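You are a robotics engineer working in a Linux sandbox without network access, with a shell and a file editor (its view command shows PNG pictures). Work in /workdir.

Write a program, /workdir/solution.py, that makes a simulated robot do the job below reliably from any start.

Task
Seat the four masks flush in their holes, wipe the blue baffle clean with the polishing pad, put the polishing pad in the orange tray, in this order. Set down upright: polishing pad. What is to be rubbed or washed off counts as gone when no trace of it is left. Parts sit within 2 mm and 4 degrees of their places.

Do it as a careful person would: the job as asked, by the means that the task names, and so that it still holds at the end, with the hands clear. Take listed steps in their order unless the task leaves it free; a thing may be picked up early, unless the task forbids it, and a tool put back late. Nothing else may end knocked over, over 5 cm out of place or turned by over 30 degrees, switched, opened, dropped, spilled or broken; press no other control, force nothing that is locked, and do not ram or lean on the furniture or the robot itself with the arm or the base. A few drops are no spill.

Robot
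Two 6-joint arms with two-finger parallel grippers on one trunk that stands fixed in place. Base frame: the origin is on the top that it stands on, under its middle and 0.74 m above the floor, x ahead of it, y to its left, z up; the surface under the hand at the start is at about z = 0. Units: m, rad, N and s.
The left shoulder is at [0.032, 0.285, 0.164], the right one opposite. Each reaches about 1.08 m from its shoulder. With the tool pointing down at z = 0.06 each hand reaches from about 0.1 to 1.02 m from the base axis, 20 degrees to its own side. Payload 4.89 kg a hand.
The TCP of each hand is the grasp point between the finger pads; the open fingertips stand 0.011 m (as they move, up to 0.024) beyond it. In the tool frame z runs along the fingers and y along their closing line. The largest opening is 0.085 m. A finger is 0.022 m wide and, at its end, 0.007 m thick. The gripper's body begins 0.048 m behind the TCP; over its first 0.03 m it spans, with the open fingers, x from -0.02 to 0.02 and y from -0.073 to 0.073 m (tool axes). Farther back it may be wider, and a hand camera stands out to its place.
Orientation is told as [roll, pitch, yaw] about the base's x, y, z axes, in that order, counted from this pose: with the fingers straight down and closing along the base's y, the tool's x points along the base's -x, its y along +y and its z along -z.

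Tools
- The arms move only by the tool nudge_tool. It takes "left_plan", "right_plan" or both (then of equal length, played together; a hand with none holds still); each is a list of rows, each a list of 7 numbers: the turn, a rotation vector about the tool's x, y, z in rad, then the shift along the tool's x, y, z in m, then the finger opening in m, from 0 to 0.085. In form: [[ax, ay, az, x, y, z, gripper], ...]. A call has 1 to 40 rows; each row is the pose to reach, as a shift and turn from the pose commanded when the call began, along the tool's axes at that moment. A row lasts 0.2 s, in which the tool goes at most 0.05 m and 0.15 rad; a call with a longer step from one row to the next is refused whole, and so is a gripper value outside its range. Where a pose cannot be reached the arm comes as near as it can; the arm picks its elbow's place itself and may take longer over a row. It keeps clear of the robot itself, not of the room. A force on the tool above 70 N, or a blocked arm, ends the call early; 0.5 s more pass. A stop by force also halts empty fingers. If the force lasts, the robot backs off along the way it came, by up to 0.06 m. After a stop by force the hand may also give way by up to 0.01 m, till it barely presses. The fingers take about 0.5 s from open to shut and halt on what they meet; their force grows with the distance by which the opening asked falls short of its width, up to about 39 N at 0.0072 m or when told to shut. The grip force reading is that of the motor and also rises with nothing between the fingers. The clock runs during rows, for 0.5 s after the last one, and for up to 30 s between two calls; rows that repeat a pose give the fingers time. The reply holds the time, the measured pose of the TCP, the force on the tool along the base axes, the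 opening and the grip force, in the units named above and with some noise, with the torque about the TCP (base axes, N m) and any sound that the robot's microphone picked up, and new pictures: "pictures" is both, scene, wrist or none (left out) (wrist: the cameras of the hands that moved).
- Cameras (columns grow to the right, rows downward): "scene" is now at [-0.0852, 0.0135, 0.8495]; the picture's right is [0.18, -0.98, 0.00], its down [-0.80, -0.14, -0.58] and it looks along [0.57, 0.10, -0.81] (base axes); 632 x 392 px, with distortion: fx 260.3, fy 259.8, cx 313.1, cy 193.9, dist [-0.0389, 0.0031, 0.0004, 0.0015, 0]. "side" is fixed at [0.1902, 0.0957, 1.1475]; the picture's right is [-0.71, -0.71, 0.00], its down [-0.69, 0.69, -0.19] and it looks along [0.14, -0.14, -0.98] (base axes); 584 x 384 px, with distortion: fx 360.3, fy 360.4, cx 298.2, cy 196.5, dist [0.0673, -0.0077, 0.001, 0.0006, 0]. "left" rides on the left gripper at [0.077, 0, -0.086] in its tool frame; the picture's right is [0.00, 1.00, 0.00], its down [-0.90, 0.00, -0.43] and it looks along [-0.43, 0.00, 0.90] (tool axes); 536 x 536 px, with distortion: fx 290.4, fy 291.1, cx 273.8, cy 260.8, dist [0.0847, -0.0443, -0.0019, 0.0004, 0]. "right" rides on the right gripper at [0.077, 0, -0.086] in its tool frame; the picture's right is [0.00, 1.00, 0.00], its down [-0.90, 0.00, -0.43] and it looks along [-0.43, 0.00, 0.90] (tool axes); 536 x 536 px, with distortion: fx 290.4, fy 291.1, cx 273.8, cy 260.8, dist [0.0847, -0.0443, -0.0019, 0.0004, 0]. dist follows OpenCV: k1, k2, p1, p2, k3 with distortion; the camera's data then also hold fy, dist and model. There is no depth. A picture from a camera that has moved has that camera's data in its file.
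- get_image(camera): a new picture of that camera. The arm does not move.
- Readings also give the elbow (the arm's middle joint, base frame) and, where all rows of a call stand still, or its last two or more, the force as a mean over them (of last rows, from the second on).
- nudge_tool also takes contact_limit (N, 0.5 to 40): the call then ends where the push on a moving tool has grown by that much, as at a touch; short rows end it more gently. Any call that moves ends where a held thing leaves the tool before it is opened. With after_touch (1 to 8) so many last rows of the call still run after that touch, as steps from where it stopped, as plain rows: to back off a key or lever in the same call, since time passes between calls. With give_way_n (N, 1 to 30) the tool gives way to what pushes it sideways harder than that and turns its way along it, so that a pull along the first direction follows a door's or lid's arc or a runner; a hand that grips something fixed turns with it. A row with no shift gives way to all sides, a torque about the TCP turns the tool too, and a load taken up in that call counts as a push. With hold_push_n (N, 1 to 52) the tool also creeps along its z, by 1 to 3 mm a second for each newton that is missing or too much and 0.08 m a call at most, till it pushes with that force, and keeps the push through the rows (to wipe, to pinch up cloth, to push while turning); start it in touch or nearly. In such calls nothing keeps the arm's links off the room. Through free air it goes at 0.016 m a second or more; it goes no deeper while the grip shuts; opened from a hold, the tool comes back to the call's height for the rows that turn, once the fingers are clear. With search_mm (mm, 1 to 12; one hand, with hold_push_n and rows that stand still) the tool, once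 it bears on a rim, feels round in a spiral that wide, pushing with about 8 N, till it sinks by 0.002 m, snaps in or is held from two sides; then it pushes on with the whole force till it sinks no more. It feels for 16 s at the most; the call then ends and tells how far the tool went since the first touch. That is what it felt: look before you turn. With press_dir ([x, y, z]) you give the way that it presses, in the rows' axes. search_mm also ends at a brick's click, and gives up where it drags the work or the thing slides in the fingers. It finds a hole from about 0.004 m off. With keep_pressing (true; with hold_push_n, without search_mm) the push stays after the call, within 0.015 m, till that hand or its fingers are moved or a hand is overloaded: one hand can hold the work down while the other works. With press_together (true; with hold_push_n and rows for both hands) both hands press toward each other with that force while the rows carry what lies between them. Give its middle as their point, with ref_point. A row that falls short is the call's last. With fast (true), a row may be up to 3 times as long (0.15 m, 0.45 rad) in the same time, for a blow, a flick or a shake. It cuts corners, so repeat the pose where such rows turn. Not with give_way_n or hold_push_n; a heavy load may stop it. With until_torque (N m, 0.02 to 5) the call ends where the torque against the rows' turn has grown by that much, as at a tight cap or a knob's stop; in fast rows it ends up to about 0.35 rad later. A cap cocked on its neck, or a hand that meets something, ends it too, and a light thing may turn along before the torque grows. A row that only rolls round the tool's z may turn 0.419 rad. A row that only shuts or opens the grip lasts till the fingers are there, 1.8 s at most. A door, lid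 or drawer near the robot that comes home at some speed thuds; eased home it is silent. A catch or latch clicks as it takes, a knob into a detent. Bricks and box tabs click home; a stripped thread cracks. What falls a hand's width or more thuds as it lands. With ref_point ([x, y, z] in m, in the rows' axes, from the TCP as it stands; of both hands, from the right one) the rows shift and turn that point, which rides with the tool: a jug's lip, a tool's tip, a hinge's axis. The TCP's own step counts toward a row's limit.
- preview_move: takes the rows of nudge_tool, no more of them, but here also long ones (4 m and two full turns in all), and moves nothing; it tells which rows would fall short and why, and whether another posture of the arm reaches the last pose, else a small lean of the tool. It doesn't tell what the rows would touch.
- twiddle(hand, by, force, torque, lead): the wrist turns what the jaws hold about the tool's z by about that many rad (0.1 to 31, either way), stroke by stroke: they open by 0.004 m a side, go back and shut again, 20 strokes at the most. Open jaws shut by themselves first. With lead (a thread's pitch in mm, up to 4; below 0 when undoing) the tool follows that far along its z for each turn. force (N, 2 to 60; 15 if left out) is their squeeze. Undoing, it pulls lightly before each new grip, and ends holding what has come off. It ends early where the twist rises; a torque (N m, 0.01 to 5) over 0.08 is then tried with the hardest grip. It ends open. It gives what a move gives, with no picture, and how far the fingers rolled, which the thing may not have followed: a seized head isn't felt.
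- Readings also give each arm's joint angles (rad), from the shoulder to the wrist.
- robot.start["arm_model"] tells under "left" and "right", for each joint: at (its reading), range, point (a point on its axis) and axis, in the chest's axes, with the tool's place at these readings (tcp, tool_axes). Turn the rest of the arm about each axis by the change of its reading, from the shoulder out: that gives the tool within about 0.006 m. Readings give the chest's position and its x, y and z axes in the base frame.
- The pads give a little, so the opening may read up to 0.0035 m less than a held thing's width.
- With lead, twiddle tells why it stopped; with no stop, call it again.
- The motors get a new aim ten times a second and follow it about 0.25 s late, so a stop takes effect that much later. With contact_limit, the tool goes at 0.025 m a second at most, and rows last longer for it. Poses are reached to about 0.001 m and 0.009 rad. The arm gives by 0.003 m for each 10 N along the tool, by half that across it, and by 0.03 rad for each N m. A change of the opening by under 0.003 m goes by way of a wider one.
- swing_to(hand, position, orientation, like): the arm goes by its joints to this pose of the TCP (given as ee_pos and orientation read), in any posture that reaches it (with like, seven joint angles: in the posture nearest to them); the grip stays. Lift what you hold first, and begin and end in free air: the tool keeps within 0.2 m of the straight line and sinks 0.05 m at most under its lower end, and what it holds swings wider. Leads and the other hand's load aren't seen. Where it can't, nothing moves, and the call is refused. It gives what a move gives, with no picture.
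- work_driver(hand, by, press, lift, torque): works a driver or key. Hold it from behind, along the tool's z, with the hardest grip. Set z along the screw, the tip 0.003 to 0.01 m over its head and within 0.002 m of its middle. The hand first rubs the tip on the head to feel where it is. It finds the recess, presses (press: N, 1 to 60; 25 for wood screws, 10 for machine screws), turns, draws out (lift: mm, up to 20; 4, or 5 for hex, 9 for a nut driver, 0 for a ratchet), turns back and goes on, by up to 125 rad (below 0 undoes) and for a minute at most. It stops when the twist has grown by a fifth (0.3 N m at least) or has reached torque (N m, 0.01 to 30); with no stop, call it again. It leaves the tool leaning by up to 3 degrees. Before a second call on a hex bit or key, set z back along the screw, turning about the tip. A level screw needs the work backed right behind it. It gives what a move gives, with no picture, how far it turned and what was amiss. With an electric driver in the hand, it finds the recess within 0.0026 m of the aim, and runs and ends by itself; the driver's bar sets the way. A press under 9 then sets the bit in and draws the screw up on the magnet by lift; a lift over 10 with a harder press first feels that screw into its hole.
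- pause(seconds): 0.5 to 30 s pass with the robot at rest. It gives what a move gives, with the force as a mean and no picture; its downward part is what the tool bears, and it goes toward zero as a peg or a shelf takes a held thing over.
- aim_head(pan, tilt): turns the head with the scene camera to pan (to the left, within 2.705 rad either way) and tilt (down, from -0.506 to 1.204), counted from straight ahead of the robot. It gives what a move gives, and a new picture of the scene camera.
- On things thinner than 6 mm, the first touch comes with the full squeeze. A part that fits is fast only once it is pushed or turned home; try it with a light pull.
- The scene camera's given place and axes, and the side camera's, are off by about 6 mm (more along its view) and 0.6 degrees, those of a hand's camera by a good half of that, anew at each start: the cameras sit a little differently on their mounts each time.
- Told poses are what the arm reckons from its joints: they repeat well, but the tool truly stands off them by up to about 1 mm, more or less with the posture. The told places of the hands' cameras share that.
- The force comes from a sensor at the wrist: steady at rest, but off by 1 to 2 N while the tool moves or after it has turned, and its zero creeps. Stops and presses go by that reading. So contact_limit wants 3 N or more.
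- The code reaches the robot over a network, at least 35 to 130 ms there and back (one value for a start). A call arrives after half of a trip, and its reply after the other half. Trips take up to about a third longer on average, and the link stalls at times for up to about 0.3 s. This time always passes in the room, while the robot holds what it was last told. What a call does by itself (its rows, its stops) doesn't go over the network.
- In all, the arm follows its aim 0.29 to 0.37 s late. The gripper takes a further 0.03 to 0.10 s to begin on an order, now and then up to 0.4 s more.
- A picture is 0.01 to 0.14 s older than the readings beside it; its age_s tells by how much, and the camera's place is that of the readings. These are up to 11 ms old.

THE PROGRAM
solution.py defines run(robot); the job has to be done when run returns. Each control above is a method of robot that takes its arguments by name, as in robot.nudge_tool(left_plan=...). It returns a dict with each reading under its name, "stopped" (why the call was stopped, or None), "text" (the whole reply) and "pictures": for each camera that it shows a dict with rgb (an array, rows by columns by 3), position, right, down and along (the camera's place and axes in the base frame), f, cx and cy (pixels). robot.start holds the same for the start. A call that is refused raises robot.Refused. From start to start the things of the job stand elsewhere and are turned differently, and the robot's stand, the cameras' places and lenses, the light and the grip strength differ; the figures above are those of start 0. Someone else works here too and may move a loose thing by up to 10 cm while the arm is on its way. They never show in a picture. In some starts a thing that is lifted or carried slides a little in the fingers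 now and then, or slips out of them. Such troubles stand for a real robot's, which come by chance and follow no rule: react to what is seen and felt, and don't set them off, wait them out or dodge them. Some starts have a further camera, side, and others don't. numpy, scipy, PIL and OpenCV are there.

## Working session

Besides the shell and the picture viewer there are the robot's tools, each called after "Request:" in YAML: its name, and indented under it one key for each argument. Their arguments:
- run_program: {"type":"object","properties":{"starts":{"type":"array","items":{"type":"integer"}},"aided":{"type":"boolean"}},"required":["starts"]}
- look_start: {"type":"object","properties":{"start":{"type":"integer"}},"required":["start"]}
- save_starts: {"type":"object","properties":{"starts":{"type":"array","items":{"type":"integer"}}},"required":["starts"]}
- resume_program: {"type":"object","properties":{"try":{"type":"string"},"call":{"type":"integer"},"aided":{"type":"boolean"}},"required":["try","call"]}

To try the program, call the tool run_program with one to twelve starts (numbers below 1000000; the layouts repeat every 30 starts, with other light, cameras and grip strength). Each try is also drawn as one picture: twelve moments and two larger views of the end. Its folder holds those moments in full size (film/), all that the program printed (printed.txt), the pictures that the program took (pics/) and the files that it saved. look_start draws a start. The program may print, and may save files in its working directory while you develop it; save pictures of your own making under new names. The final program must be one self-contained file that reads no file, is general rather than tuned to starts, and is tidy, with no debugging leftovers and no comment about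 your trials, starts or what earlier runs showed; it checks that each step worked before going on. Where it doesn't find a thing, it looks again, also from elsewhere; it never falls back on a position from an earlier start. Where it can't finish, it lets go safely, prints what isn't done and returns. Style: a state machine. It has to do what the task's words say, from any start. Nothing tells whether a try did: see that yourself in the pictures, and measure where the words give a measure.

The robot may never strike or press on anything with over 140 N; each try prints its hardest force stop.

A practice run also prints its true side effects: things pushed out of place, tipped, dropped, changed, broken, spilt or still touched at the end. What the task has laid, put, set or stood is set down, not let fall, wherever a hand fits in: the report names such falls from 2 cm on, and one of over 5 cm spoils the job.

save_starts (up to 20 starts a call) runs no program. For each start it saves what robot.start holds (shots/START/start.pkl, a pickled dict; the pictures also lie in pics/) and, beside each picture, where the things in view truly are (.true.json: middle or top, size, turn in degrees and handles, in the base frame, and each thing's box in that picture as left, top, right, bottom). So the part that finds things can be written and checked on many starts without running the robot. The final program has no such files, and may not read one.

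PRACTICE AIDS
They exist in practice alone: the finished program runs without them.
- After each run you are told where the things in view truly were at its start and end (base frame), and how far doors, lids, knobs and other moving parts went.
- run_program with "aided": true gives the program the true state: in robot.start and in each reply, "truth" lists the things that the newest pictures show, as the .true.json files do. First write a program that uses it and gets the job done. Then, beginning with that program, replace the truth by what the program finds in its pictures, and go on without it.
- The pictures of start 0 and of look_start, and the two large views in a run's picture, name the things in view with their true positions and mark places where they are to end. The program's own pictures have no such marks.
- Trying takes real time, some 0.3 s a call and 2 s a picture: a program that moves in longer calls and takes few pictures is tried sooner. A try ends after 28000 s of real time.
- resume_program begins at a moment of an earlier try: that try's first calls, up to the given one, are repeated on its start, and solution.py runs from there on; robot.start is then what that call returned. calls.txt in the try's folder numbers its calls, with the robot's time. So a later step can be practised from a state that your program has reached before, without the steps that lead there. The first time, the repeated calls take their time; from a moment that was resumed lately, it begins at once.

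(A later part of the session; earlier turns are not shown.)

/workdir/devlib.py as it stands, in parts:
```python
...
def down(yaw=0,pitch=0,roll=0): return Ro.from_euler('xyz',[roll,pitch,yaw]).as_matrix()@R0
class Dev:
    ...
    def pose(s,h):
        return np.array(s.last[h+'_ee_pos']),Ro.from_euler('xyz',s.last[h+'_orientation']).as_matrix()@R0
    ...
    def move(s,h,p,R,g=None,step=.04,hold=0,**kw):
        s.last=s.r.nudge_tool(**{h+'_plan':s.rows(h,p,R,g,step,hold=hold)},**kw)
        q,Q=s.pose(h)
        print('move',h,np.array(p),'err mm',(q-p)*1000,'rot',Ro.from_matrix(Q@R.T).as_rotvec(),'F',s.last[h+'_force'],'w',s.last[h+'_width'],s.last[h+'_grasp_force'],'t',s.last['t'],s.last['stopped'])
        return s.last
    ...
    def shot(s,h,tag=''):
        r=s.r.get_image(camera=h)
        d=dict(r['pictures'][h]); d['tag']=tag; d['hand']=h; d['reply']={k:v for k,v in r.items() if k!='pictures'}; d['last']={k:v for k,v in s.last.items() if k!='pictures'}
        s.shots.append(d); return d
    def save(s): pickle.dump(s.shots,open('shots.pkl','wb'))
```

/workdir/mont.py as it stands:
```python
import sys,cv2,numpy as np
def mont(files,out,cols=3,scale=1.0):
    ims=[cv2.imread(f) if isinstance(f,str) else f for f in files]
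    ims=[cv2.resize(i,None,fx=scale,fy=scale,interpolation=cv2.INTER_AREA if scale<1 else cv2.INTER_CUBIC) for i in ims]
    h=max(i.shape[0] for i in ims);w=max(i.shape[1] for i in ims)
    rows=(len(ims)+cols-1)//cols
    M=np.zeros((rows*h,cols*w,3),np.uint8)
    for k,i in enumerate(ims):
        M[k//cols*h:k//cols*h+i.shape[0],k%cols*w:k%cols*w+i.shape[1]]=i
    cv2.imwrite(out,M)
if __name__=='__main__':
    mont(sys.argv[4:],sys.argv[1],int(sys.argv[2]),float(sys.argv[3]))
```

View /workdir/runs/003_start0/film.png

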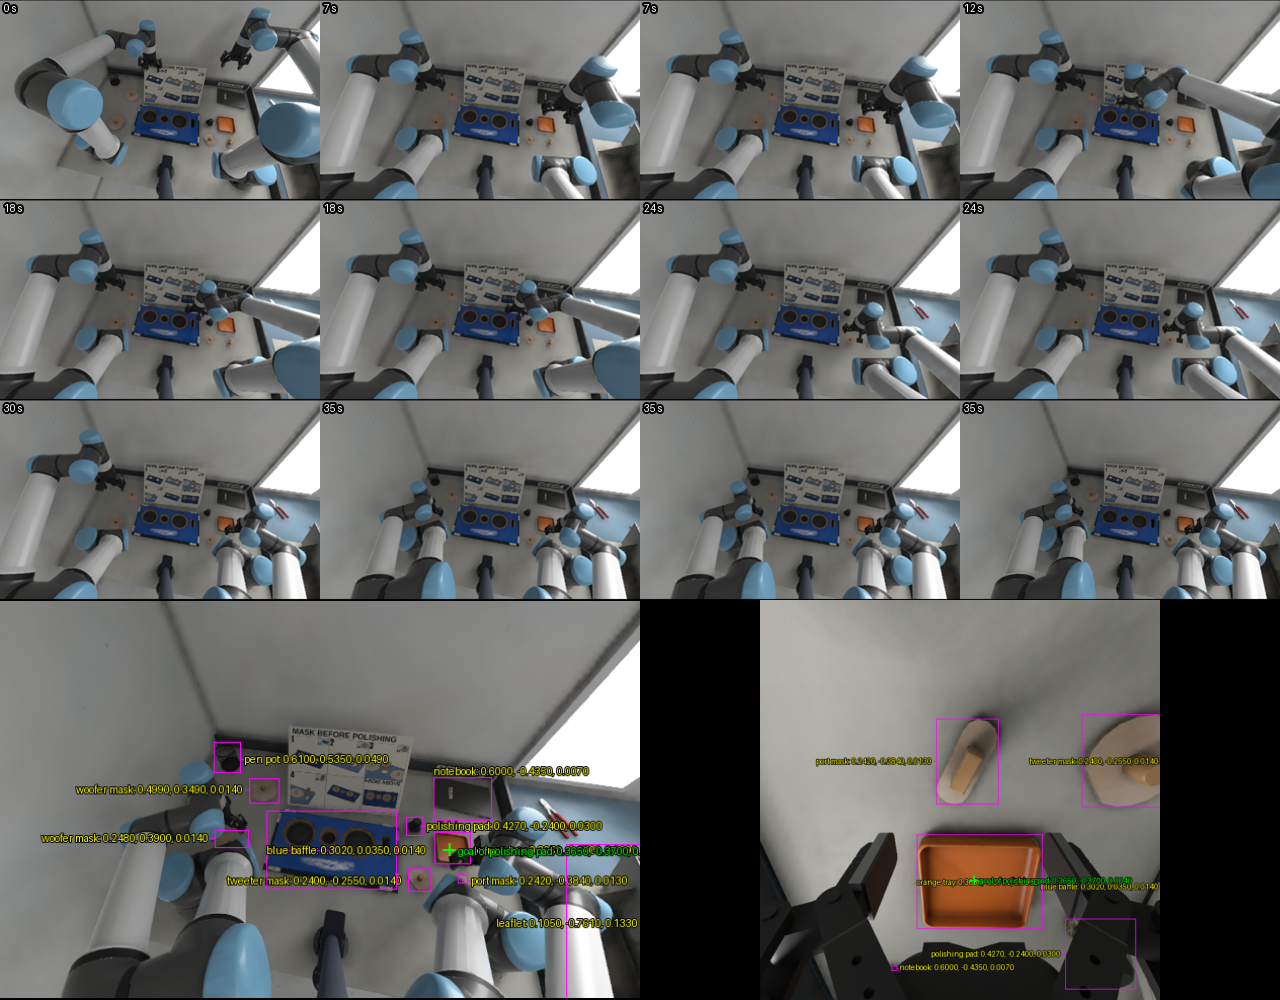

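```bash
cd /workdir; P=runs/003_start0/pics; python3 mont.py v/a.png 3 1.15 $P/004_left.png $P/007_right.png $P/057_right.png $P/059_right.png $P/061_right.png $P/064_right.png;  python3 mont.py v/b.png 3 1.15 $P/066_right.png $P/068_right.png $P/071_right.png $P/073_right.png $P/078_left.png $P/081_left.png; python3 -c "
import pickle
s=pickle.load(open('runs/003_start0/shots.pkl','rb'))
print(s[3]['reply'])"
```

```text
{'stopped': None, 'text': 'taken', 'taken': '', 'truth': [{'name': 'woofer mask', 'centre': [0.248, 0.39, 0.014], 'size': [0.116, 0.116, 0.029], 'yaw': -125.0, 'tilt': 0, 'foot_top_z': [0.0, 0.029]}, {'name': 'woofer mask', 'centre': [0.499, 0.349, 0.014], 'size': [0.116, 0.116, 0.029], 'yaw': -75.0, 'tilt': 0, 'foot_top_z': [0.0, 0.029]}, {'name': 'tweeter mask', 'centre': [0.24, -0.255, 0.014], 'size': [0.061, 0.072, 0.029], 'yaw': -55.0, 'tilt': 0, 'foot_top_z': [0.0, 0.029]}, {'name': 'port mask', 'centre': [0.242, -0.384, 0.013], 'size': [0.027, 0.072, 0.027], 'yaw': -115.0, 'tilt': 0, 'foot_top_z': [0.0, 0.027]}, {'name': 'polishing pad', 'centre': [0.354, -0.255, 0.03], 'size': [0.054, 0.054, 0.06], 'yaw': -96.0, 'tilt': 0, 'foot_top_z': [0.0, 0.06]}, {'name': 'blue baffle', 'centre': [0.302, 0.035, 0.014], 'size': [0.42, 0.215, 0.019], 'yaw': -90.0, 'tilt': 0, 'foot_top_z': [0.004, 0.023]}, {'name': 'orange tray', 'top': [0.365, -0.37, 0.004], 'size': [0.1, 0.1], 'yaw': -90.0}, {'name': 'leaflet', 'centre': [0.555, 0.031, 0.133], 'size': [0.42, 0.193, 0.265], 'yaw': -87.0, 'tilt': 0, 'foot_top_z': [0.0, 0.265]}, {'name': 'orange tray', 'centre': [0.365, -0.37, 0.009], 'size': [0.11, 0.11, 0.018], 'yaw': -90.0, 'tilt': 0, 'foot_top_z': [0.0, 0.018]}]}
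```

View /workdir/v/a.png

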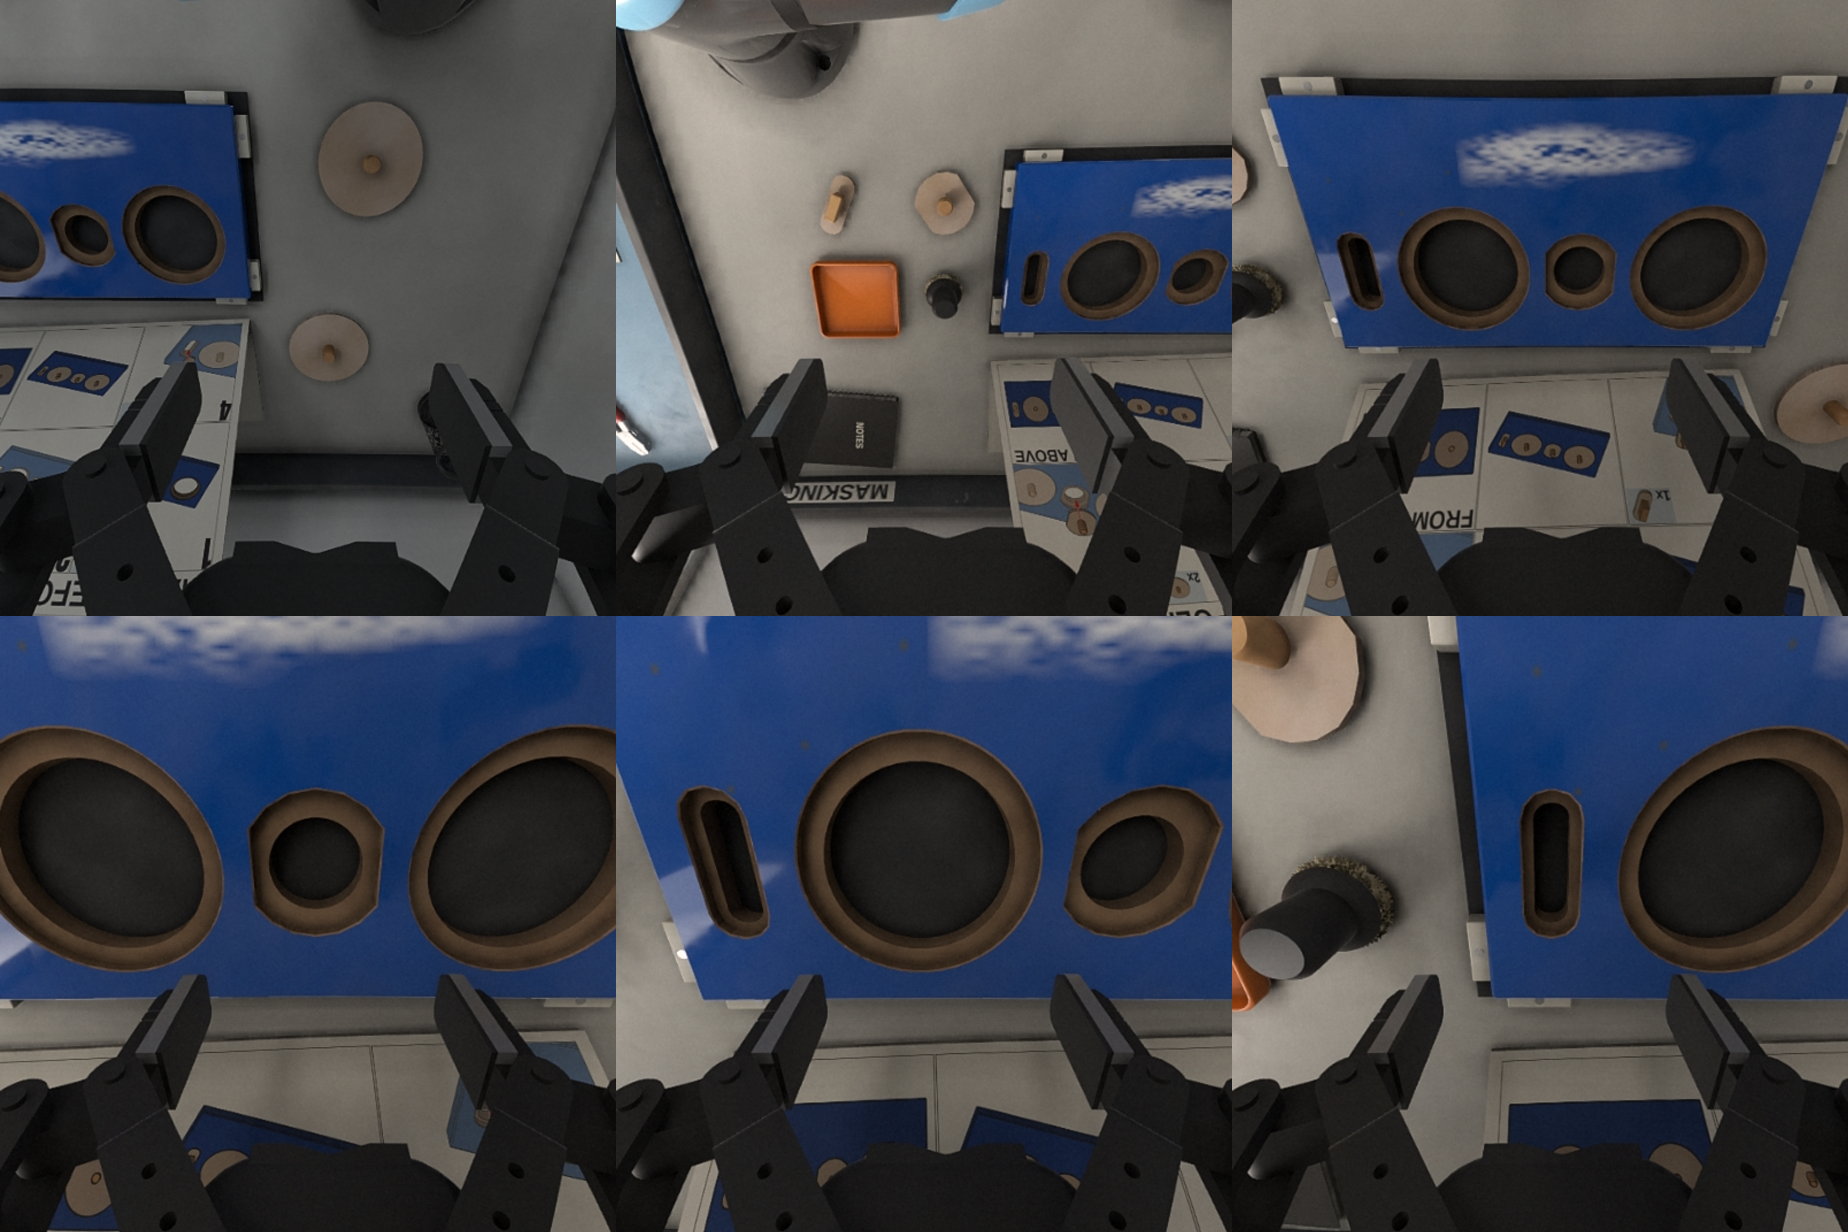

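View /workdir/v/b.png

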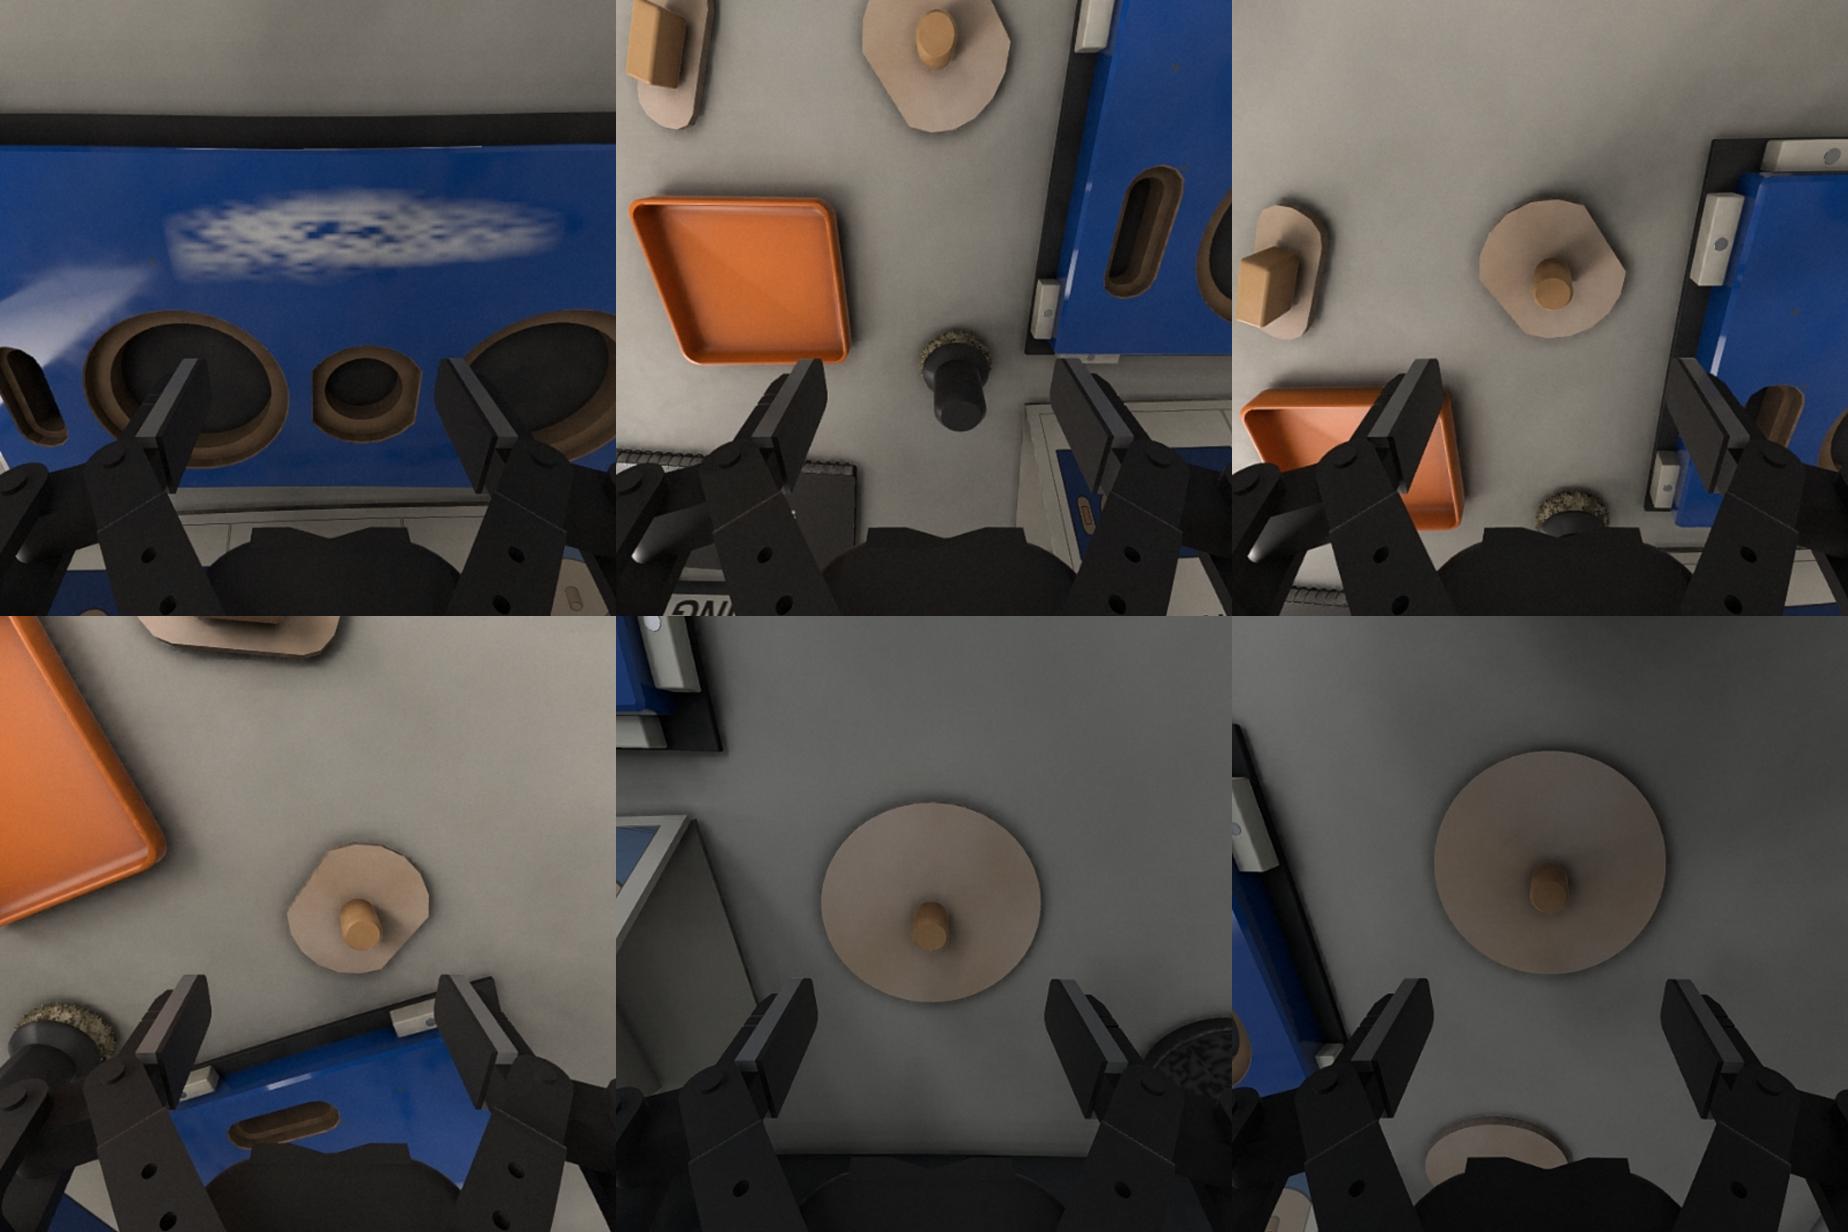

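```bash
cd /workdir; python3 - <<'E'
import cv2
from mont import mont
def c(f,x,y,w,s):
    i=cv2.imread(f)[y:y+w,x:x+w]; return cv2.resize(i,(s,s),interpolation=cv2.INTER_NEAREST if w<130 else cv2.INTER_CUBIC)
P='runs/003_start0/pics/'
mont([c('shots/3/pics/000_scene.png',440,0,170,500),c('shots/2/pics/000_scene.png',360,0,130,500),c('shots/2/pics/000_scene.png',330,140,170,500),c(P+'071_right.png',205,165,150,500),c(P+'059_right.png',210,145,129,500),c(P+'076_right.png',215,150,129,500)],'v/a.png',3)
E
```

```text
(no output)
```

View /workdir/v/a.png

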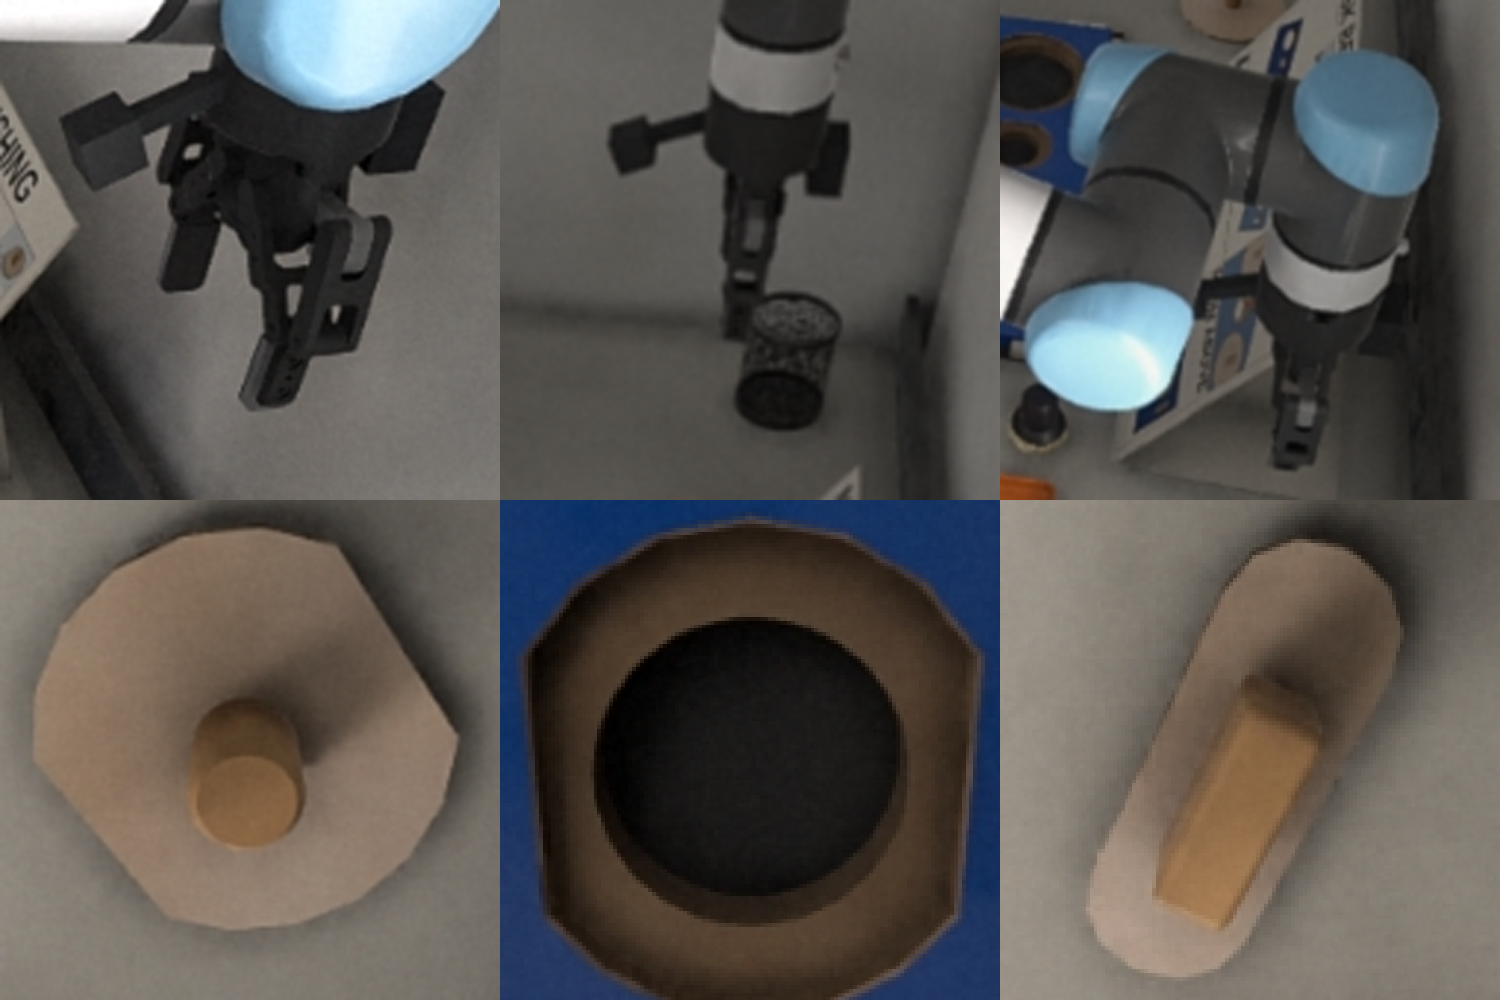

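```bash
cd /workdir; cat > kin.py <<'E'
import numpy as np
from scipy.spatial.transform import Rotation as Ro
R0=np.diag([-1.,1,-1]); Z=np.array([0,0,1.])
def ori(yaw,tilt=0): return Ro.from_euler('xyz',[0,tilt,yaw]).as_matrix()@R0
def ik(hand,p,R):
    s=1 if hand=='right' else -1
    base=np.array([.06,-.42*s,.164])
    w=p-.242*R[:,2]; d=w-base; D=np.hypot(*d[:2])
    if D<.14: return None
    q1=np.arctan2(d[1],d[0])-s*np.arcsin(.134/D)
    u=np.array([np.cos(q1),np.sin(q1),0]); n=s*np.array([-u[1],u[0],0])
    a=s*np.cross(R[:,2],n); a/=np.linalg.norm(a)
    w2=w-.1*a; w1=w2-.127*n
    r=(w1-base)@u; h=(w1-base)[2]; L=np.hypot(r,h)
    c=(L*L-.425**2-.392**2)/(2*.425*.392)
    if not np.cos(2.85)<c<.99: return None
    e=np.arctan2(h,r)+np.arccos((L*L+.425**2-.392**2)/(2*L*.425))
    el=base+.425*(np.cos(e)*u+np.sin(e)*Z)
    def cap(a,b,r): 
        k=int(np.linalg.norm(a-b)/.02)+2
        return np.c_[np.linspace(a,b,k),np.full(k,r)]
    body=np.vstack([cap(base-.14*Z,base-.14*Z,.076),cap(base-.1*Z,base+.02*Z,.06),cap(base+.038*n,base+.158*n,.06),cap(base+.138*n,el+.138*n,.05)])
    fore=cap(el+.007*n,w1,.04)
    T=lambda *v:p+R@np.array(v)
    wrist=np.vstack([cap(w1-.02*n,w2,.04),cap(w2-.01*a,w+.01*a,.04),cap(T(0,0,-.262),T(0,0,-.18),.04)])
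    tool=np.vstack([cap(T(0,0,-.17),T(0,0,-.09),.04),cap(T(.08,0,-.098),T(.04,0,-.11),.02),cap(T(-.045,0,-.1),T(-.045,0,-.07),.02),cap(T(0,-.05,-.06),T(0,.05,-.06),.02)])
    def dist(A,B): return (np.linalg.norm(A[:,None,:3]-B[None,:,:3],axis=2)-A[:,None,3]-B[None,:,3]).min()
    return dict(q1=q1,wb=dist(wrist,body),tb=dist(tool,body),tf=dist(tool,fore),el=el,elbow=np.arccos(c),low=min((wrist[:,2]-wrist[:,3]).min(),(tool[:,2]-tool[:,3]).min()))
def clear(hand,p,R):
    k=ik(hand,np.array(p,float),R)
    return -1 if k is None else min(k['wb'],k['tb'],k['tf'])
E
cat > truth.py <<'E'
import json,glob
def things(s):
    th={}
    for f in sorted(glob.glob(f'/workdir/shots/{s}/pics/*.true.json')):
        for t in json.load(open(f))['things']:
            if 'centre' in t: th[(t['name'],tuple(t['centre']))]=t
    return list(th.values())
E
python3 - <<'E'
from kin import *
import re,ast
# compare with previews
for l in open('runs/003_start0/printed.txt'):
    m=re.match(r'(\(.*?\)) (\S+) (\w+) hand would fall short: row (\d+)',l)
    if not m: continue
    p=np.array(ast.literal_eval(m[1])); yaw=float(m[2]); h=m[3]; k=int(m[4])
    p0=np.array([.25,-.27,.33] if h=='right' else [.3,.33,.33])
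    n=max(np.ceil(np.linalg.norm(p-p0)/.04),np.ceil(abs(yaw)/.14))
    o=[]
    for j in (k-1,k):
        r=ik(h,p0+(p-p0)*j/n,ori(yaw*j/n)); o.append(None if r is None else [round(float(r[x]),3) for x in('wb','tb','elbow')])
    print(p,yaw,o,re.search(r'short by (\S+)',l)[1])
E
```

```text
[ 0.1  -0.24  0.02] 0.0 [[0.121, 0.034, 2.55], [0.085, 0.004, 2.641]] 0.023
[ 0.1  -0.24  0.02] -0.5 [[0.121, 0.041, 2.55], [0.085, 0.017, 2.641]] 0.004
[ 0.1  -0.24  0.02] -1.0 [[0.121, 0.042, 2.55], [0.085, 0.018, 2.641]] 0.023
[ 0.1  -0.24  0.02] 1.0 [[0.121, 0.035, 2.55], [0.085, 0.005, 2.641]] 0.022
[ 0.1  -0.24  0.02] 2.6 [[0.13, 0.04, 2.526], [0.113, 0.028, 2.569]] 0.017
[ 0.1  -0.24  0.12] 0.0 [[0.11, 0.022, 2.577], [0.08, 0.001, 2.654]] 0.036
[ 0.1  -0.24  0.12] -0.5 [[0.138, 0.048, 2.498], [0.11, 0.022, 2.577]] 0.012
[ 0.1  -0.24  0.12] -1.0 [[0.155, 0.059, 2.447], [0.131, 0.032, 2.518]] 0.014
[ 0.1  -0.24  0.12] 1.0 [[0.106, 0.018, 2.587], [0.08, -0.002, 2.654]] 0.034
[ 0.1  -0.24  0.12] 2.6 [[0.154, 0.051, 2.451], [0.144, 0.04, 2.481]] 0.011
[ 0.13 -0.24  0.02] 0.0 [[0.124, 0.042, 2.543], [0.089, 0.014, 2.633]] 0.012
[ 0.13 -0.24  0.02] -0.5 [[0.089, 0.026, 2.633], [0.054, 0.013, 2.722]] 0.019
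[ 0.13 -0.24  0.02] -1.0 [[0.089, 0.033, 2.633], [0.054, 0.023, 2.722]] 0.031
[ 0.13 -0.24  0.02] 1.0 [[0.124, 0.043, 2.543], [0.089, 0.017, 2.633]] 0.006
[ 0.13 -0.24  0.02] 2.6 [[0.132, 0.051, 2.519], [0.116, 0.039, 2.562]] 0.003
[ 0.16 -0.24  0.02] 0.0 [[0.093, 0.026, 2.622], [0.06, 0.009, 2.709]] 0.03
[ 0.16 -0.24  0.02] -0.5 [[0.06, 0.026, 2.709], [0.027, 0.026, 2.794]] 0.012
[ 0.16 -0.24  0.02] -1.0 [[0.06, 0.04, 2.709], [0.027, 0.043, 2.794]] 0.012
[ 0.16 -0.24  0.02] 1.0 [[0.093, 0.03, 2.622], [0.06, 0.016, 2.709]] 0.008
[ 0.16 -0.24  0.02] 2.6 [[0.041, 0.038, 2.758], [0.026, 0.045, 2.798]] 0.014
[ 0.19 -0.38  0.02] 0.0 [[0.112, 0.022, 2.559], [0.073, -0.015, 2.65]] 0.034
[ 0.19 -0.38  0.02] -0.5 [[0.112, 0.021, 2.559], [0.073, -0.018, 2.65]] 0.037
[ 0.19 -0.38  0.02] -1.0 [[0.112, 0.021, 2.559], [0.073, -0.017, 2.65]] 0.037
[ 0.19 -0.38  0.02] 1.0 [[0.15, 0.059, 2.465], [0.112, 0.018, 2.559]] 0.019
[ 0.19 -0.38  0.02] 2.6 [[0.156, 0.054, 2.445], [0.14, 0.035, 2.49]] 0.013
[ 0.22 -0.39  0.02] 0.0 [[0.119, 0.031, 2.554], [0.083, -0.002, 2.646]] 0.026
[ 0.22 -0.39  0.02] -0.5 [[0.119, 0.029, 2.554], [0.083, -0.006, 2.646]] 0.029
[ 0.22 -0.39  0.02] -1.0 [[0.119, 0.03, 2.554], [0.083, -0.005, 2.646]] 0.029
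[ 0.22 -0.39  0.02] 1.0 [[0.119, 0.033, 2.554], [0.083, 0.004, 2.646]] 0.039
[ 0.22 -0.39  0.02] 2.6 [[0.144, 0.045, 2.485], [0.129, 0.031, 2.529]] 0.011
[ 0.25 -0.39  0.02] 0.0 [[0.124, 0.043, 2.543], [0.089, 0.016, 2.633]] 0.008
[ 0.25 -0.39  0.02] -0.5 [[0.124, 0.041, 2.543], [0.089, 0.012, 2.633]] 0.012
[ 0.25 -0.39  0.02] -1.0 [[0.124, 0.043, 2.543], [0.089, 0.015, 2.633]] 0.011
[ 0.25 -0.39  0.02] 1.0 [[0.124, 0.053, 2.543], [0.089, 0.03, 2.633]] 0.009
[ 0.25 -0.39  0.02] 2.6 [[0.132, 0.047, 2.519], [0.116, 0.038, 2.562]] 0.007
[0.18 0.34 0.02] 0.0 [[0.119, 0.031, 2.553], [0.083, -0.007, 2.647]] 0.028
[0.18 0.34 0.02] -0.6 [[0.119, 0.039, 2.553], [0.083, 0.005, 2.647]] 0.02
[0.18 0.34 0.02] 0.6 [[0.119, 0.029, 2.553], [0.083, -0.01, 2.647]] 0.029
[0.19 0.36 0.02] 0.0 [[0.119, 0.032, 2.553], [0.083, -0.004, 2.647]] 0.024
[0.19 0.36 0.02] -0.6 [[0.119, 0.04, 2.553], [0.083, 0.007, 2.647]] 0.024
[0.19 0.36 0.02] 0.6 [[0.119, 0.03, 2.553], [0.083, -0.009, 2.647]] 0.029
[0.21 0.4  0.02] 0.0 [[0.12, 0.038, 2.551], [0.084, 0.003, 2.645]] 0.015
[0.21 0.4  0.02] -0.6 [[0.12, 0.041, 2.551], [0.084, 0.009, 2.645]] 0.027
[0.21 0.4  0.02] 0.6 [[0.12, 0.032, 2.551], [0.084, -0.005, 2.645]] 0.026
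[0.25 0.39 0.02] 0.0 [[0.106, 0.039, 2.59], [0.066, 0.013, 2.692]] 0.01
[0.25 0.39 0.02] -0.6 [[0.066, 0.035, 2.692], [0.026, 0.03, 2.794]] 0.011
[0.25 0.39 0.02] 0.6 [[0.106, 0.033, 2.59], [0.066, 0.005, 2.692]] 0.024
```

```bash
cd /workdir; python3 - <<'E'
from kin import *
from truth import things
for s in range(30):
    out=[]
    for t in things(s):
        if 'mask' not in t['name']: continue
        c=t['centre']; h='left' if c[1]>0 else 'right'
        if c[0]>.3: continue
        if 'port' in t['name']: yaws=[t['yaw']+90+k*90 for k in (-1,0,1,2)]
        else: yaws=range(-120,121,15)
        res=None
        if 'port' in t['name']:
            o=[]
            for y in yaws:
                r=None
                for tl in (0,10,-10,20,-20,25,-25,30,-30,35,40,45,50):
                    cl=min(clear(h,[c[0],c[1],z],ori(np.radians(y),np.radians(tl))) for z in (.028,.06,.09))
                    if cl>.042: r=tl;break
                o.append(r)
            out.append(f"port {c[:2]} {t['yaw']+90} {o}")
            continue
        for tl in (0,10,20,25,30,35,40,45,50):
            b=max((min(clear(h,[c[0],c[1],z],ori(np.radians(y),np.radians(tl))) for z in (.028,.06,.09)),y) for y in yaws)
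            if b[0]>.042: res=(tl,b[1],round(float(b[0]),3));break
        out.append(f"{t['name'][:4]} {c[:2]} {res}")
    print(s,' | '.join(out))
E
```

```text
0 woof [0.248, 0.39] (20, -30, 0.066) | twee [0.24, -0.255] (10, 45, 0.079) | port [0.242, -0.384] -25.0 [-25, 35, 25, -25]
1 woof [0.211, 0.387] (25, -45, 0.043) | twee [0.199, -0.26] (10, 60, 0.05) | port [0.237, -0.369] -8.0 [None, 30, 35, -20]
2 woof [0.188, 0.361] (35, -45, 0.046) | twee [0.225, -0.252] (10, 45, 0.072) | port [0.118, -0.241] 5.0 [-20, None, 20, None]
3 woof [0.191, 0.346] (30, -60, 0.049) | twee [0.271, -0.252] (0, 120, 0.058) | port [0.138, -0.245] -49.0 [-20, -30, 25, 30]
4 woof [0.254, 0.37] (20, -30, 0.072) | twee [0.247, -0.256] (10, 45, 0.083) | port [0.194, -0.375] -29.0 [None, None, 35, None]
5 woof [0.21, 0.362] (25, -45, 0.048) | twee [0.217, -0.259] (10, 60, 0.062) | port [0.115, -0.245] -14.0 [-20, None, 20, None]
6 woof [0.214, 0.371] (25, -45, 0.051) | twee [0.24, -0.255] (10, 45, 0.079) | port [0.212, -0.392] -10.0 [None, 40, None, None]
7 woof [0.256, 0.359] (10, -30, 0.044) | twee [0.19, -0.251] (10, 60, 0.052) | port [0.239, -0.403] -21.0 [-30, 30, 30, -25]
8 woof [0.184, 0.339] (30, -60, 0.047) | twee [0.208, -0.25] (10, 60, 0.063) | port [0.246, -0.367] -16.0 [-25, 30, 25, -20]
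9 woof [0.25, 0.389] (20, -30, 0.068) | twee [0.237, -0.261] (10, 45, 0.074) | port [0.134, -0.241] -37.0 [-20, None, 20, None]
10 woof [0.238, 0.373] (20, -30, 0.055) | twee [0.239, -0.257] (10, 45, 0.077) | port [0.224, -0.387] -12.0 [None, 35, None, -30]
11 woof [0.241, 0.394] (20, -30, 0.059) | twee [0.277, -0.255] (0, 120, 0.061) | port [0.222, -0.366] -2.0 [None, 35, None, -25]
12 woof [0.244, 0.383] (20, -30, 0.062) | twee [0.24, -0.255] (10, 45, 0.079) | port [0.191, -0.38] -15.0 [None, 50, None, None]
13 woof [0.243, 0.383] (20, -30, 0.061) | twee [0.226, -0.256] (10, 45, 0.07) | port [0.253, -0.394] -14.0 [-30, 25, 30, -20]
14 woof [0.236, 0.372] (20, -45, 0.054) | twee [0.262, -0.253] (0, 120, 0.052) | port [0.229, -0.351] -36.0 [-20, 50, 20, None]
15 woof [0.236, 0.379] (20, -30, 0.053) | twee [0.23, -0.261] (10, 45, 0.07) | port [0.225, -0.347] 0.0 [None, 30, 35, -20]
16 woof [0.261, 0.389] (10, -15, 0.043) | twee [0.238, -0.258] (10, 45, 0.076) | port [0.241, -0.367] -37.0 [-20, 40, 20, None]
17 woof [0.254, 0.35] (10, -30, 0.045) | twee [0.24, -0.255] (10, 45, 0.079) | port [0.128, -0.224] -35.0 [-10, -30, 20, 30]
18 woof [0.204, 0.363] (30, -45, 0.052) | twee [0.24, -0.255] (10, 45, 0.079) | port [0.139, -0.275] 0.0 [-25, None, 25, None]
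19 woof [0.234, 0.389] (20, -30, 0.052) | twee [0.251, -0.255] (0, 120, 0.043) | port [0.156, -0.266] -58.0 [-20, -30, 30, 30]
20 woof [0.189, 0.34] (30, -60, 0.051) | twee [0.223, -0.271] (10, 45, 0.059) | port [0.214, -0.371] -2.0 [None, 35, None, -30]
21 woof [0.204, 0.357] (25, -45, 0.043) | twee [0.186, -0.255] (10, 60, 0.047) | port [0.229, -0.376] -15.0 [-30, 35, 30, -30]
22 woof [0.21, 0.385] (25, -45, 0.042) | twee [0.231, -0.258] (10, 45, 0.072) | port [0.239, -0.359] -24.0 [-20, 35, 20, -25]
23 woof [0.222, 0.376] (25, -45, 0.058) | twee [0.219, -0.261] (10, 45, 0.061) | port [0.185, -0.372] -5.0 [None, 50, None, None]
24 woof [0.202, 0.363] (30, -45, 0.05) | twee [0.24, -0.255] (10, 45, 0.079) | port [0.102, -0.246] -22.0 [-20, None, 25, None]
25 woof [0.188, 0.359] (35, -60, 0.047) | twee [0.197, -0.259] (10, 60, 0.05) | port [0.231, -0.378] -20.0 [-30, 35, 30, -30]
26 woof [0.221, 0.358] (20, -45, 0.049) | twee [0.204, -0.254] (10, 60, 0.058) | port [0.182, -0.363] -7.0 [None, None, None, None]
27 woof [0.201, 0.346] (25, -60, 0.048) | twee [0.213, -0.255] (10, 60, 0.062)
28 woof [0.244, 0.363] (20, -45, 0.065) | twee [0.239, -0.271] (10, 45, 0.07) | port [0.206, -0.38] -23.0 [None, 50, 35, None]
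29 woof [0.244, 0.389] (20, -30, 0.062) | twee [0.223, -0.257] (10, 45, 0.067) | port [0.177, -0.368] -50.0 [None, None, 40, None]
```

```bash
cd /workdir; python3 - <<'E'
import pickle
from devlib import *
for s in pickle.load(open('runs/003_start0/shots.pkl','rb')):
    h=s['hand']; L=s['last']; R=Ro.from_euler('xyz',L[h+'_orientation']).as_matrix()@R0
    print(h,R.T@(s['position']-L[h+'_ee_pos']),R.T@s['along'],R.T@s['right'],s['age_s'])
E
cat > e2.py <<'E'
def thing(d,name,k=0):
    ts=[t for t in d.r.get_image(camera='side')['truth'] if t['name']==name and 'centre' in t]
    return ts[k]
def run(robot):
    d=Dev(robot)
    def view(h,target,dist,yaw,tilt,tag,roll=0):
        R=down(yaw,tilt,roll); ray=R@np.array([-np.sin(.15),0,np.cos(.15)])
        d.move(h,np.array(target)-dist*ray-R@np.array([.077,0,-.086]),R,hold=2); d.shot(h,tag)
    try:
        for h in ['left','right']:
            p,_=d.pose(h); d.move(h,[p[0],p[1],max(p[2],.34)],down())
        d.move('left',[.36,.36,.34],down())
        d.move('right',[.33,-.27,.33],down())
        B=[.33,.02,.023]
        for a in [(.3,0,0),(.22,1.4,0),(.22,2.6,0),(.22,2.6,.5),(.22,1.2,.5),(.22,0,.3),(.22,-1.0,0),(.22,0,-.3)]:
            view('right',B,*a,'cal')
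        for y in (.165,.065,-.035,-.135):
            view('right',[.345,y,.023],.15,0,0,'hole')
        d.move('right',[.25,-.12,.07],down(),g=.016,hold=3); d.shot('right','closed')
        d.move('right',[.25,-.12,.03],down(),step=.002,contact_limit=4); print(d.last['text'][:900])
        d.last=robot.pause(seconds=.6); print(d.last['right_ee_pos'],d.last['right_mean force'])
        d.move('right',[.25,-.12,.12],down(),g=.085)
        view('right',[.24,-.255,.004],.17,.8,.3,'tw')
        view('right',[.24,-.255,.004],.17,1.6,.2,'tw')
        t=thing(d,'tweeter mask'); print(t); c=np.array(t['centre'][:2]+[.019])
        R=down(.8,.26); g=c-.012*R[:,2]
        d.move('right',g-.05*R[:,2],R,hold=2); d.shot('right','tw')
        d.move('right',g-.03*R[:,2],R,g=.04)
        d.move('right',g+[0,0,.002],R,step=.005,contact_limit=8)
        d.move('right',g+[0,0,.002],R,g=0,hold=3); d.shot('right','twheld0')
        d.move('right',g+[0,0,.045],R,hold=2); d.shot('right','twheld1'); print(thing(d,'tweeter mask'))
        R=down(.8+np.radians(-90-t['yaw']),.26)
        g=np.array([.345,.065,.023+.021+.008])-.012*R[:,2]
        d.move('right',g+[0,0,.015],R); d.move('right',g,R,hold=2); s=d.shot('right','twheld2'); print(s['reply']['truth'])
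    finally: d.save()
E
cat devlib.py e2.py > solution.py
```

```text
left [ 0.0769  0.0007 -0.0859] [-0.4314 -0.0011  0.9021] [-0.0002  1.      0.0011] 0.023
right [ 0.0768  0.0002 -0.0858] [-0.4315 -0.0008  0.9021] [-0.0007  1.      0.0005] 0.021
right [ 0.0767  0.0003 -0.0863] [-0.4317 -0.0022  0.9021] [-0.0027  1.      0.0011] 0.029
right [ 0.0767  0.0004 -0.0862] [-0.4316 -0.002   0.9021] [-0.0029  1.      0.0009] 0.024
right [ 0.077   0.0002 -0.086 ] [-0.4312 -0.0017  0.9023] [-0.0026  1.      0.0006] 0.042
right [ 0.077   0.0003 -0.0863] [-0.4315 -0.0012  0.9022] [-0.0006  1.      0.001 ] 0.027
right [ 0.0768  0.0005 -0.0862] [-0.4314 -0.0015  0.9022] [-0.0008  1.      0.0013] 0.045
right [ 0.0766  0.0005 -0.0862] [-0.4313 -0.0019  0.9022] [-0.0025  1.      0.0009] 0.03
right [ 0.0765  0.0003 -0.0862] [-0.4313 -0.0018  0.9022] [-0.0026  1.      0.0008] 0.025
right [ 0.0767  0.     -0.0861] [-0.4303 -0.0025  0.9026] [-0.0015  1.      0.002 ] 0.032
right [ 0.077   0.0004 -0.0859] [-0.431  -0.002   0.9023] [-0.0007  1.      0.0018] 0.049
left [ 0.0771  0.0007 -0.0859] [-0.4315 -0.0005  0.9021] [-0.0008  1.      0.0002] 0.03
left [ 0.0768  0.001  -0.0858] [-0.4325 -0.0007  0.9016] [-0.0016  1.      0.0001] 0.048
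```

Request:
run_program:
  starts: [0]
  aided: true

```text
start 0: the program ran to its end; ended at 61 s after 50 calls; force stops 0; side effects: mk tweeter is still touched; picture: runs/004_start0/film.png
truly, at the start (base frame, m): woofer mask middle [0.248, 0.39, 0.014], turned -125.0 degrees; woofer mask middle [0.499, 0.349, 0.014], turned -75.0 degrees; tweeter mask middle [0.24, -0.255, 0.014], turned -55.0 degrees; port mask middle [0.242, -0.384, 0.013], turned -115.0 degrees; polishing pad middle [0.354, -0.255, 0.03], turned -96.0 degrees; blue baffle middle [0.302, 0.035, 0.014], turned -90.0 degrees; orange tray top [0.365, -0.37, 0.004], turned -90.0 degrees; leaflet middle [0.555, 0.031, 0.133], turned -87.0 degrees; notebook middle [0.6, -0.435, 0.007], turned -6.0 degrees; orange tray middle [0.365, -0.37, 0.009], turned -90.0 degrees; pen pot middle [0.61, 0.535, 0.049], turned -90.0 degrees
truly, at the end (base frame, m): woofer mask middle [0.248, 0.39, 0.014], turned -125.0 degrees; woofer mask middle [0.499, 0.349, 0.014], turned -75.0 degrees; tweeter mask middle [0.345, 0.065, 0.045], turned -91.0 degrees; port mask middle [0.242, -0.384, 0.013], turned -115.0 degrees; polishing pad middle [0.354, -0.255, 0.03], turned -96.0 degrees; blue baffle middle [0.302, 0.035, 0.014], turned -90.0 degrees; leaflet middle [0.555, 0.031, 0.133], turned -87.0 degrees; pen pot middle [0.61, 0.535, 0.049], turned -90.0 degrees; orange tray middle [0.365, -0.37, 0.009], turned -90.0 degrees
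 0.029]}
move right [ 0.2511 -0.2436  0.0789] err mm [ 0.0952 -0.3339 -0.1162] rot [-0.     0.     0.001] F [-0.4, 3.5, -0.7] w 0.0848 0.1 t 50.9 None
move right [ 0.2475 -0.2473  0.0596] err mm [-0.7226 -0.1456  0.4116] rot [-0.     0.     0.003] F [-0.2, 3.4, -0.7] w 0.0396 0.1 t 52.4 None
move right [ 0.2421 -0.2528  0.0326] err mm [ 0.8507  0.187  -0.3967] rot [-0.     0.     0.003] F [0.2, 0.3, 0.3] w 0.0396 0.0 t 54.3 None
move right [ 0.2421 -0.2528  0.0326] err mm [0.0507 0.387  1.1033] rot [-0.0014 -0.0014 -0.0075] F [0.4, 1.3, 4.9] w 0.0176 39.1 t 55.7 None
move right [ 0.2421 -0.2528  0.0756] err mm [-0.8493  0.087  -1.1967] rot [0.0013 0.0014 0.0025] F [1.0, 0.5, 0.2] w 0.0176 39.0 t 57.3 None
{'name': 'tweeter mask', 'centre': [0.239, -0.255, 0.055], 'size': [0.061, 0.072, 0.029], 'yaw': -55.0, 'tilt': 0, 'foot_top_z': [0.041, 0.07]}
move right [0.348  0.0656 0.0786] err mm [ 0.07   -0.38    0.1033] rot [-0.0006  0.0029  0.0029] F [1.0, -2.2, 0.6] w 0.0176 38.3 t 59.9 None
move right [0.348  0.0656 0.0636] err mm [ 0.07   -0.28    0.4033] rot [ 0.0047 -0.0042 -0.0022] F [0.7, -2.6, 0.7] w 0.0176 38.6 t 61.2 None
[{'name': 'woofer mask', 'centre': [0.248, 0.39, 0.014], 'size': [0.116, 0.116, 0.029], 'yaw': -125.0, 'tilt': 0, 'foot_top_z': [0.0, 0.029]}, {'name': 'woofer mask', 'centre': [0.499, 0.349, 0.014], 'size': [0.116, 0.116, 0.029], 'yaw': -75.0, 'tilt': 0, 'foot_top_z': [0.0, 0.029]}, {'name': 'tweeter mask', 'centre': [0.345, 0.065, 0.045], 'size': [0.061, 0.072, 0.029], 'yaw': -91.0, 'tilt': 0, 'foot_top_z': [0.03, 0.059]}, {'name': 'port mask', 'centre': [0.242, -0.384, 0.013], 'size': [0.027, 0.072, 0.027], 'yaw': -115.0, 'tilt': 0, 'foot_top_z': [0.0, 0.027]}, {'name': 'polishing pad', 'centre': [0.354, -0.255, 0.03], 'size': [0.054, 0.054, 0.06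], 'yaw': -96.0, 'tilt': 0, 'foot_top_z': [0.0, 0.06]}, {'name': 'blue baffle', 'centre': [0.302, 0.035, 0.014], 'size': [0.42, 0.215, 0.019], 'yaw': -90.0, 'tilt': 0, 'foot_top_z': [0.004, 0.023]}, {'name': 'orange tray', 'top': [0.365, -0.37, 0.004], 'size': [0.1, 0.1], 'yaw': -90.0}, {'name': 'leaflet', 'centre': [0.555, 0.031, 0.133], 'size': [0.42, 0.193, 0.265], 'yaw': -87.0, 'tilt': 0, 'foot_top_z': [0.0, 0.265]}, {'name': 'pen pot', 'centre': [0.61, 0.535, 0.049], 'size': [0.08, 0.08, 0.098], 'yaw': -90.0, 'tilt': 0, 'foot_top_z': [0.0, 0.098]}, {'name': 'orange tray', 'centre': [0.365, -0.37, 0.009], 'size': [0.11, 0.11, 0.018], 'yaw': -90.0, 'tilt': 0, 'foot_top_z': [0.0, 0.018]}]
```

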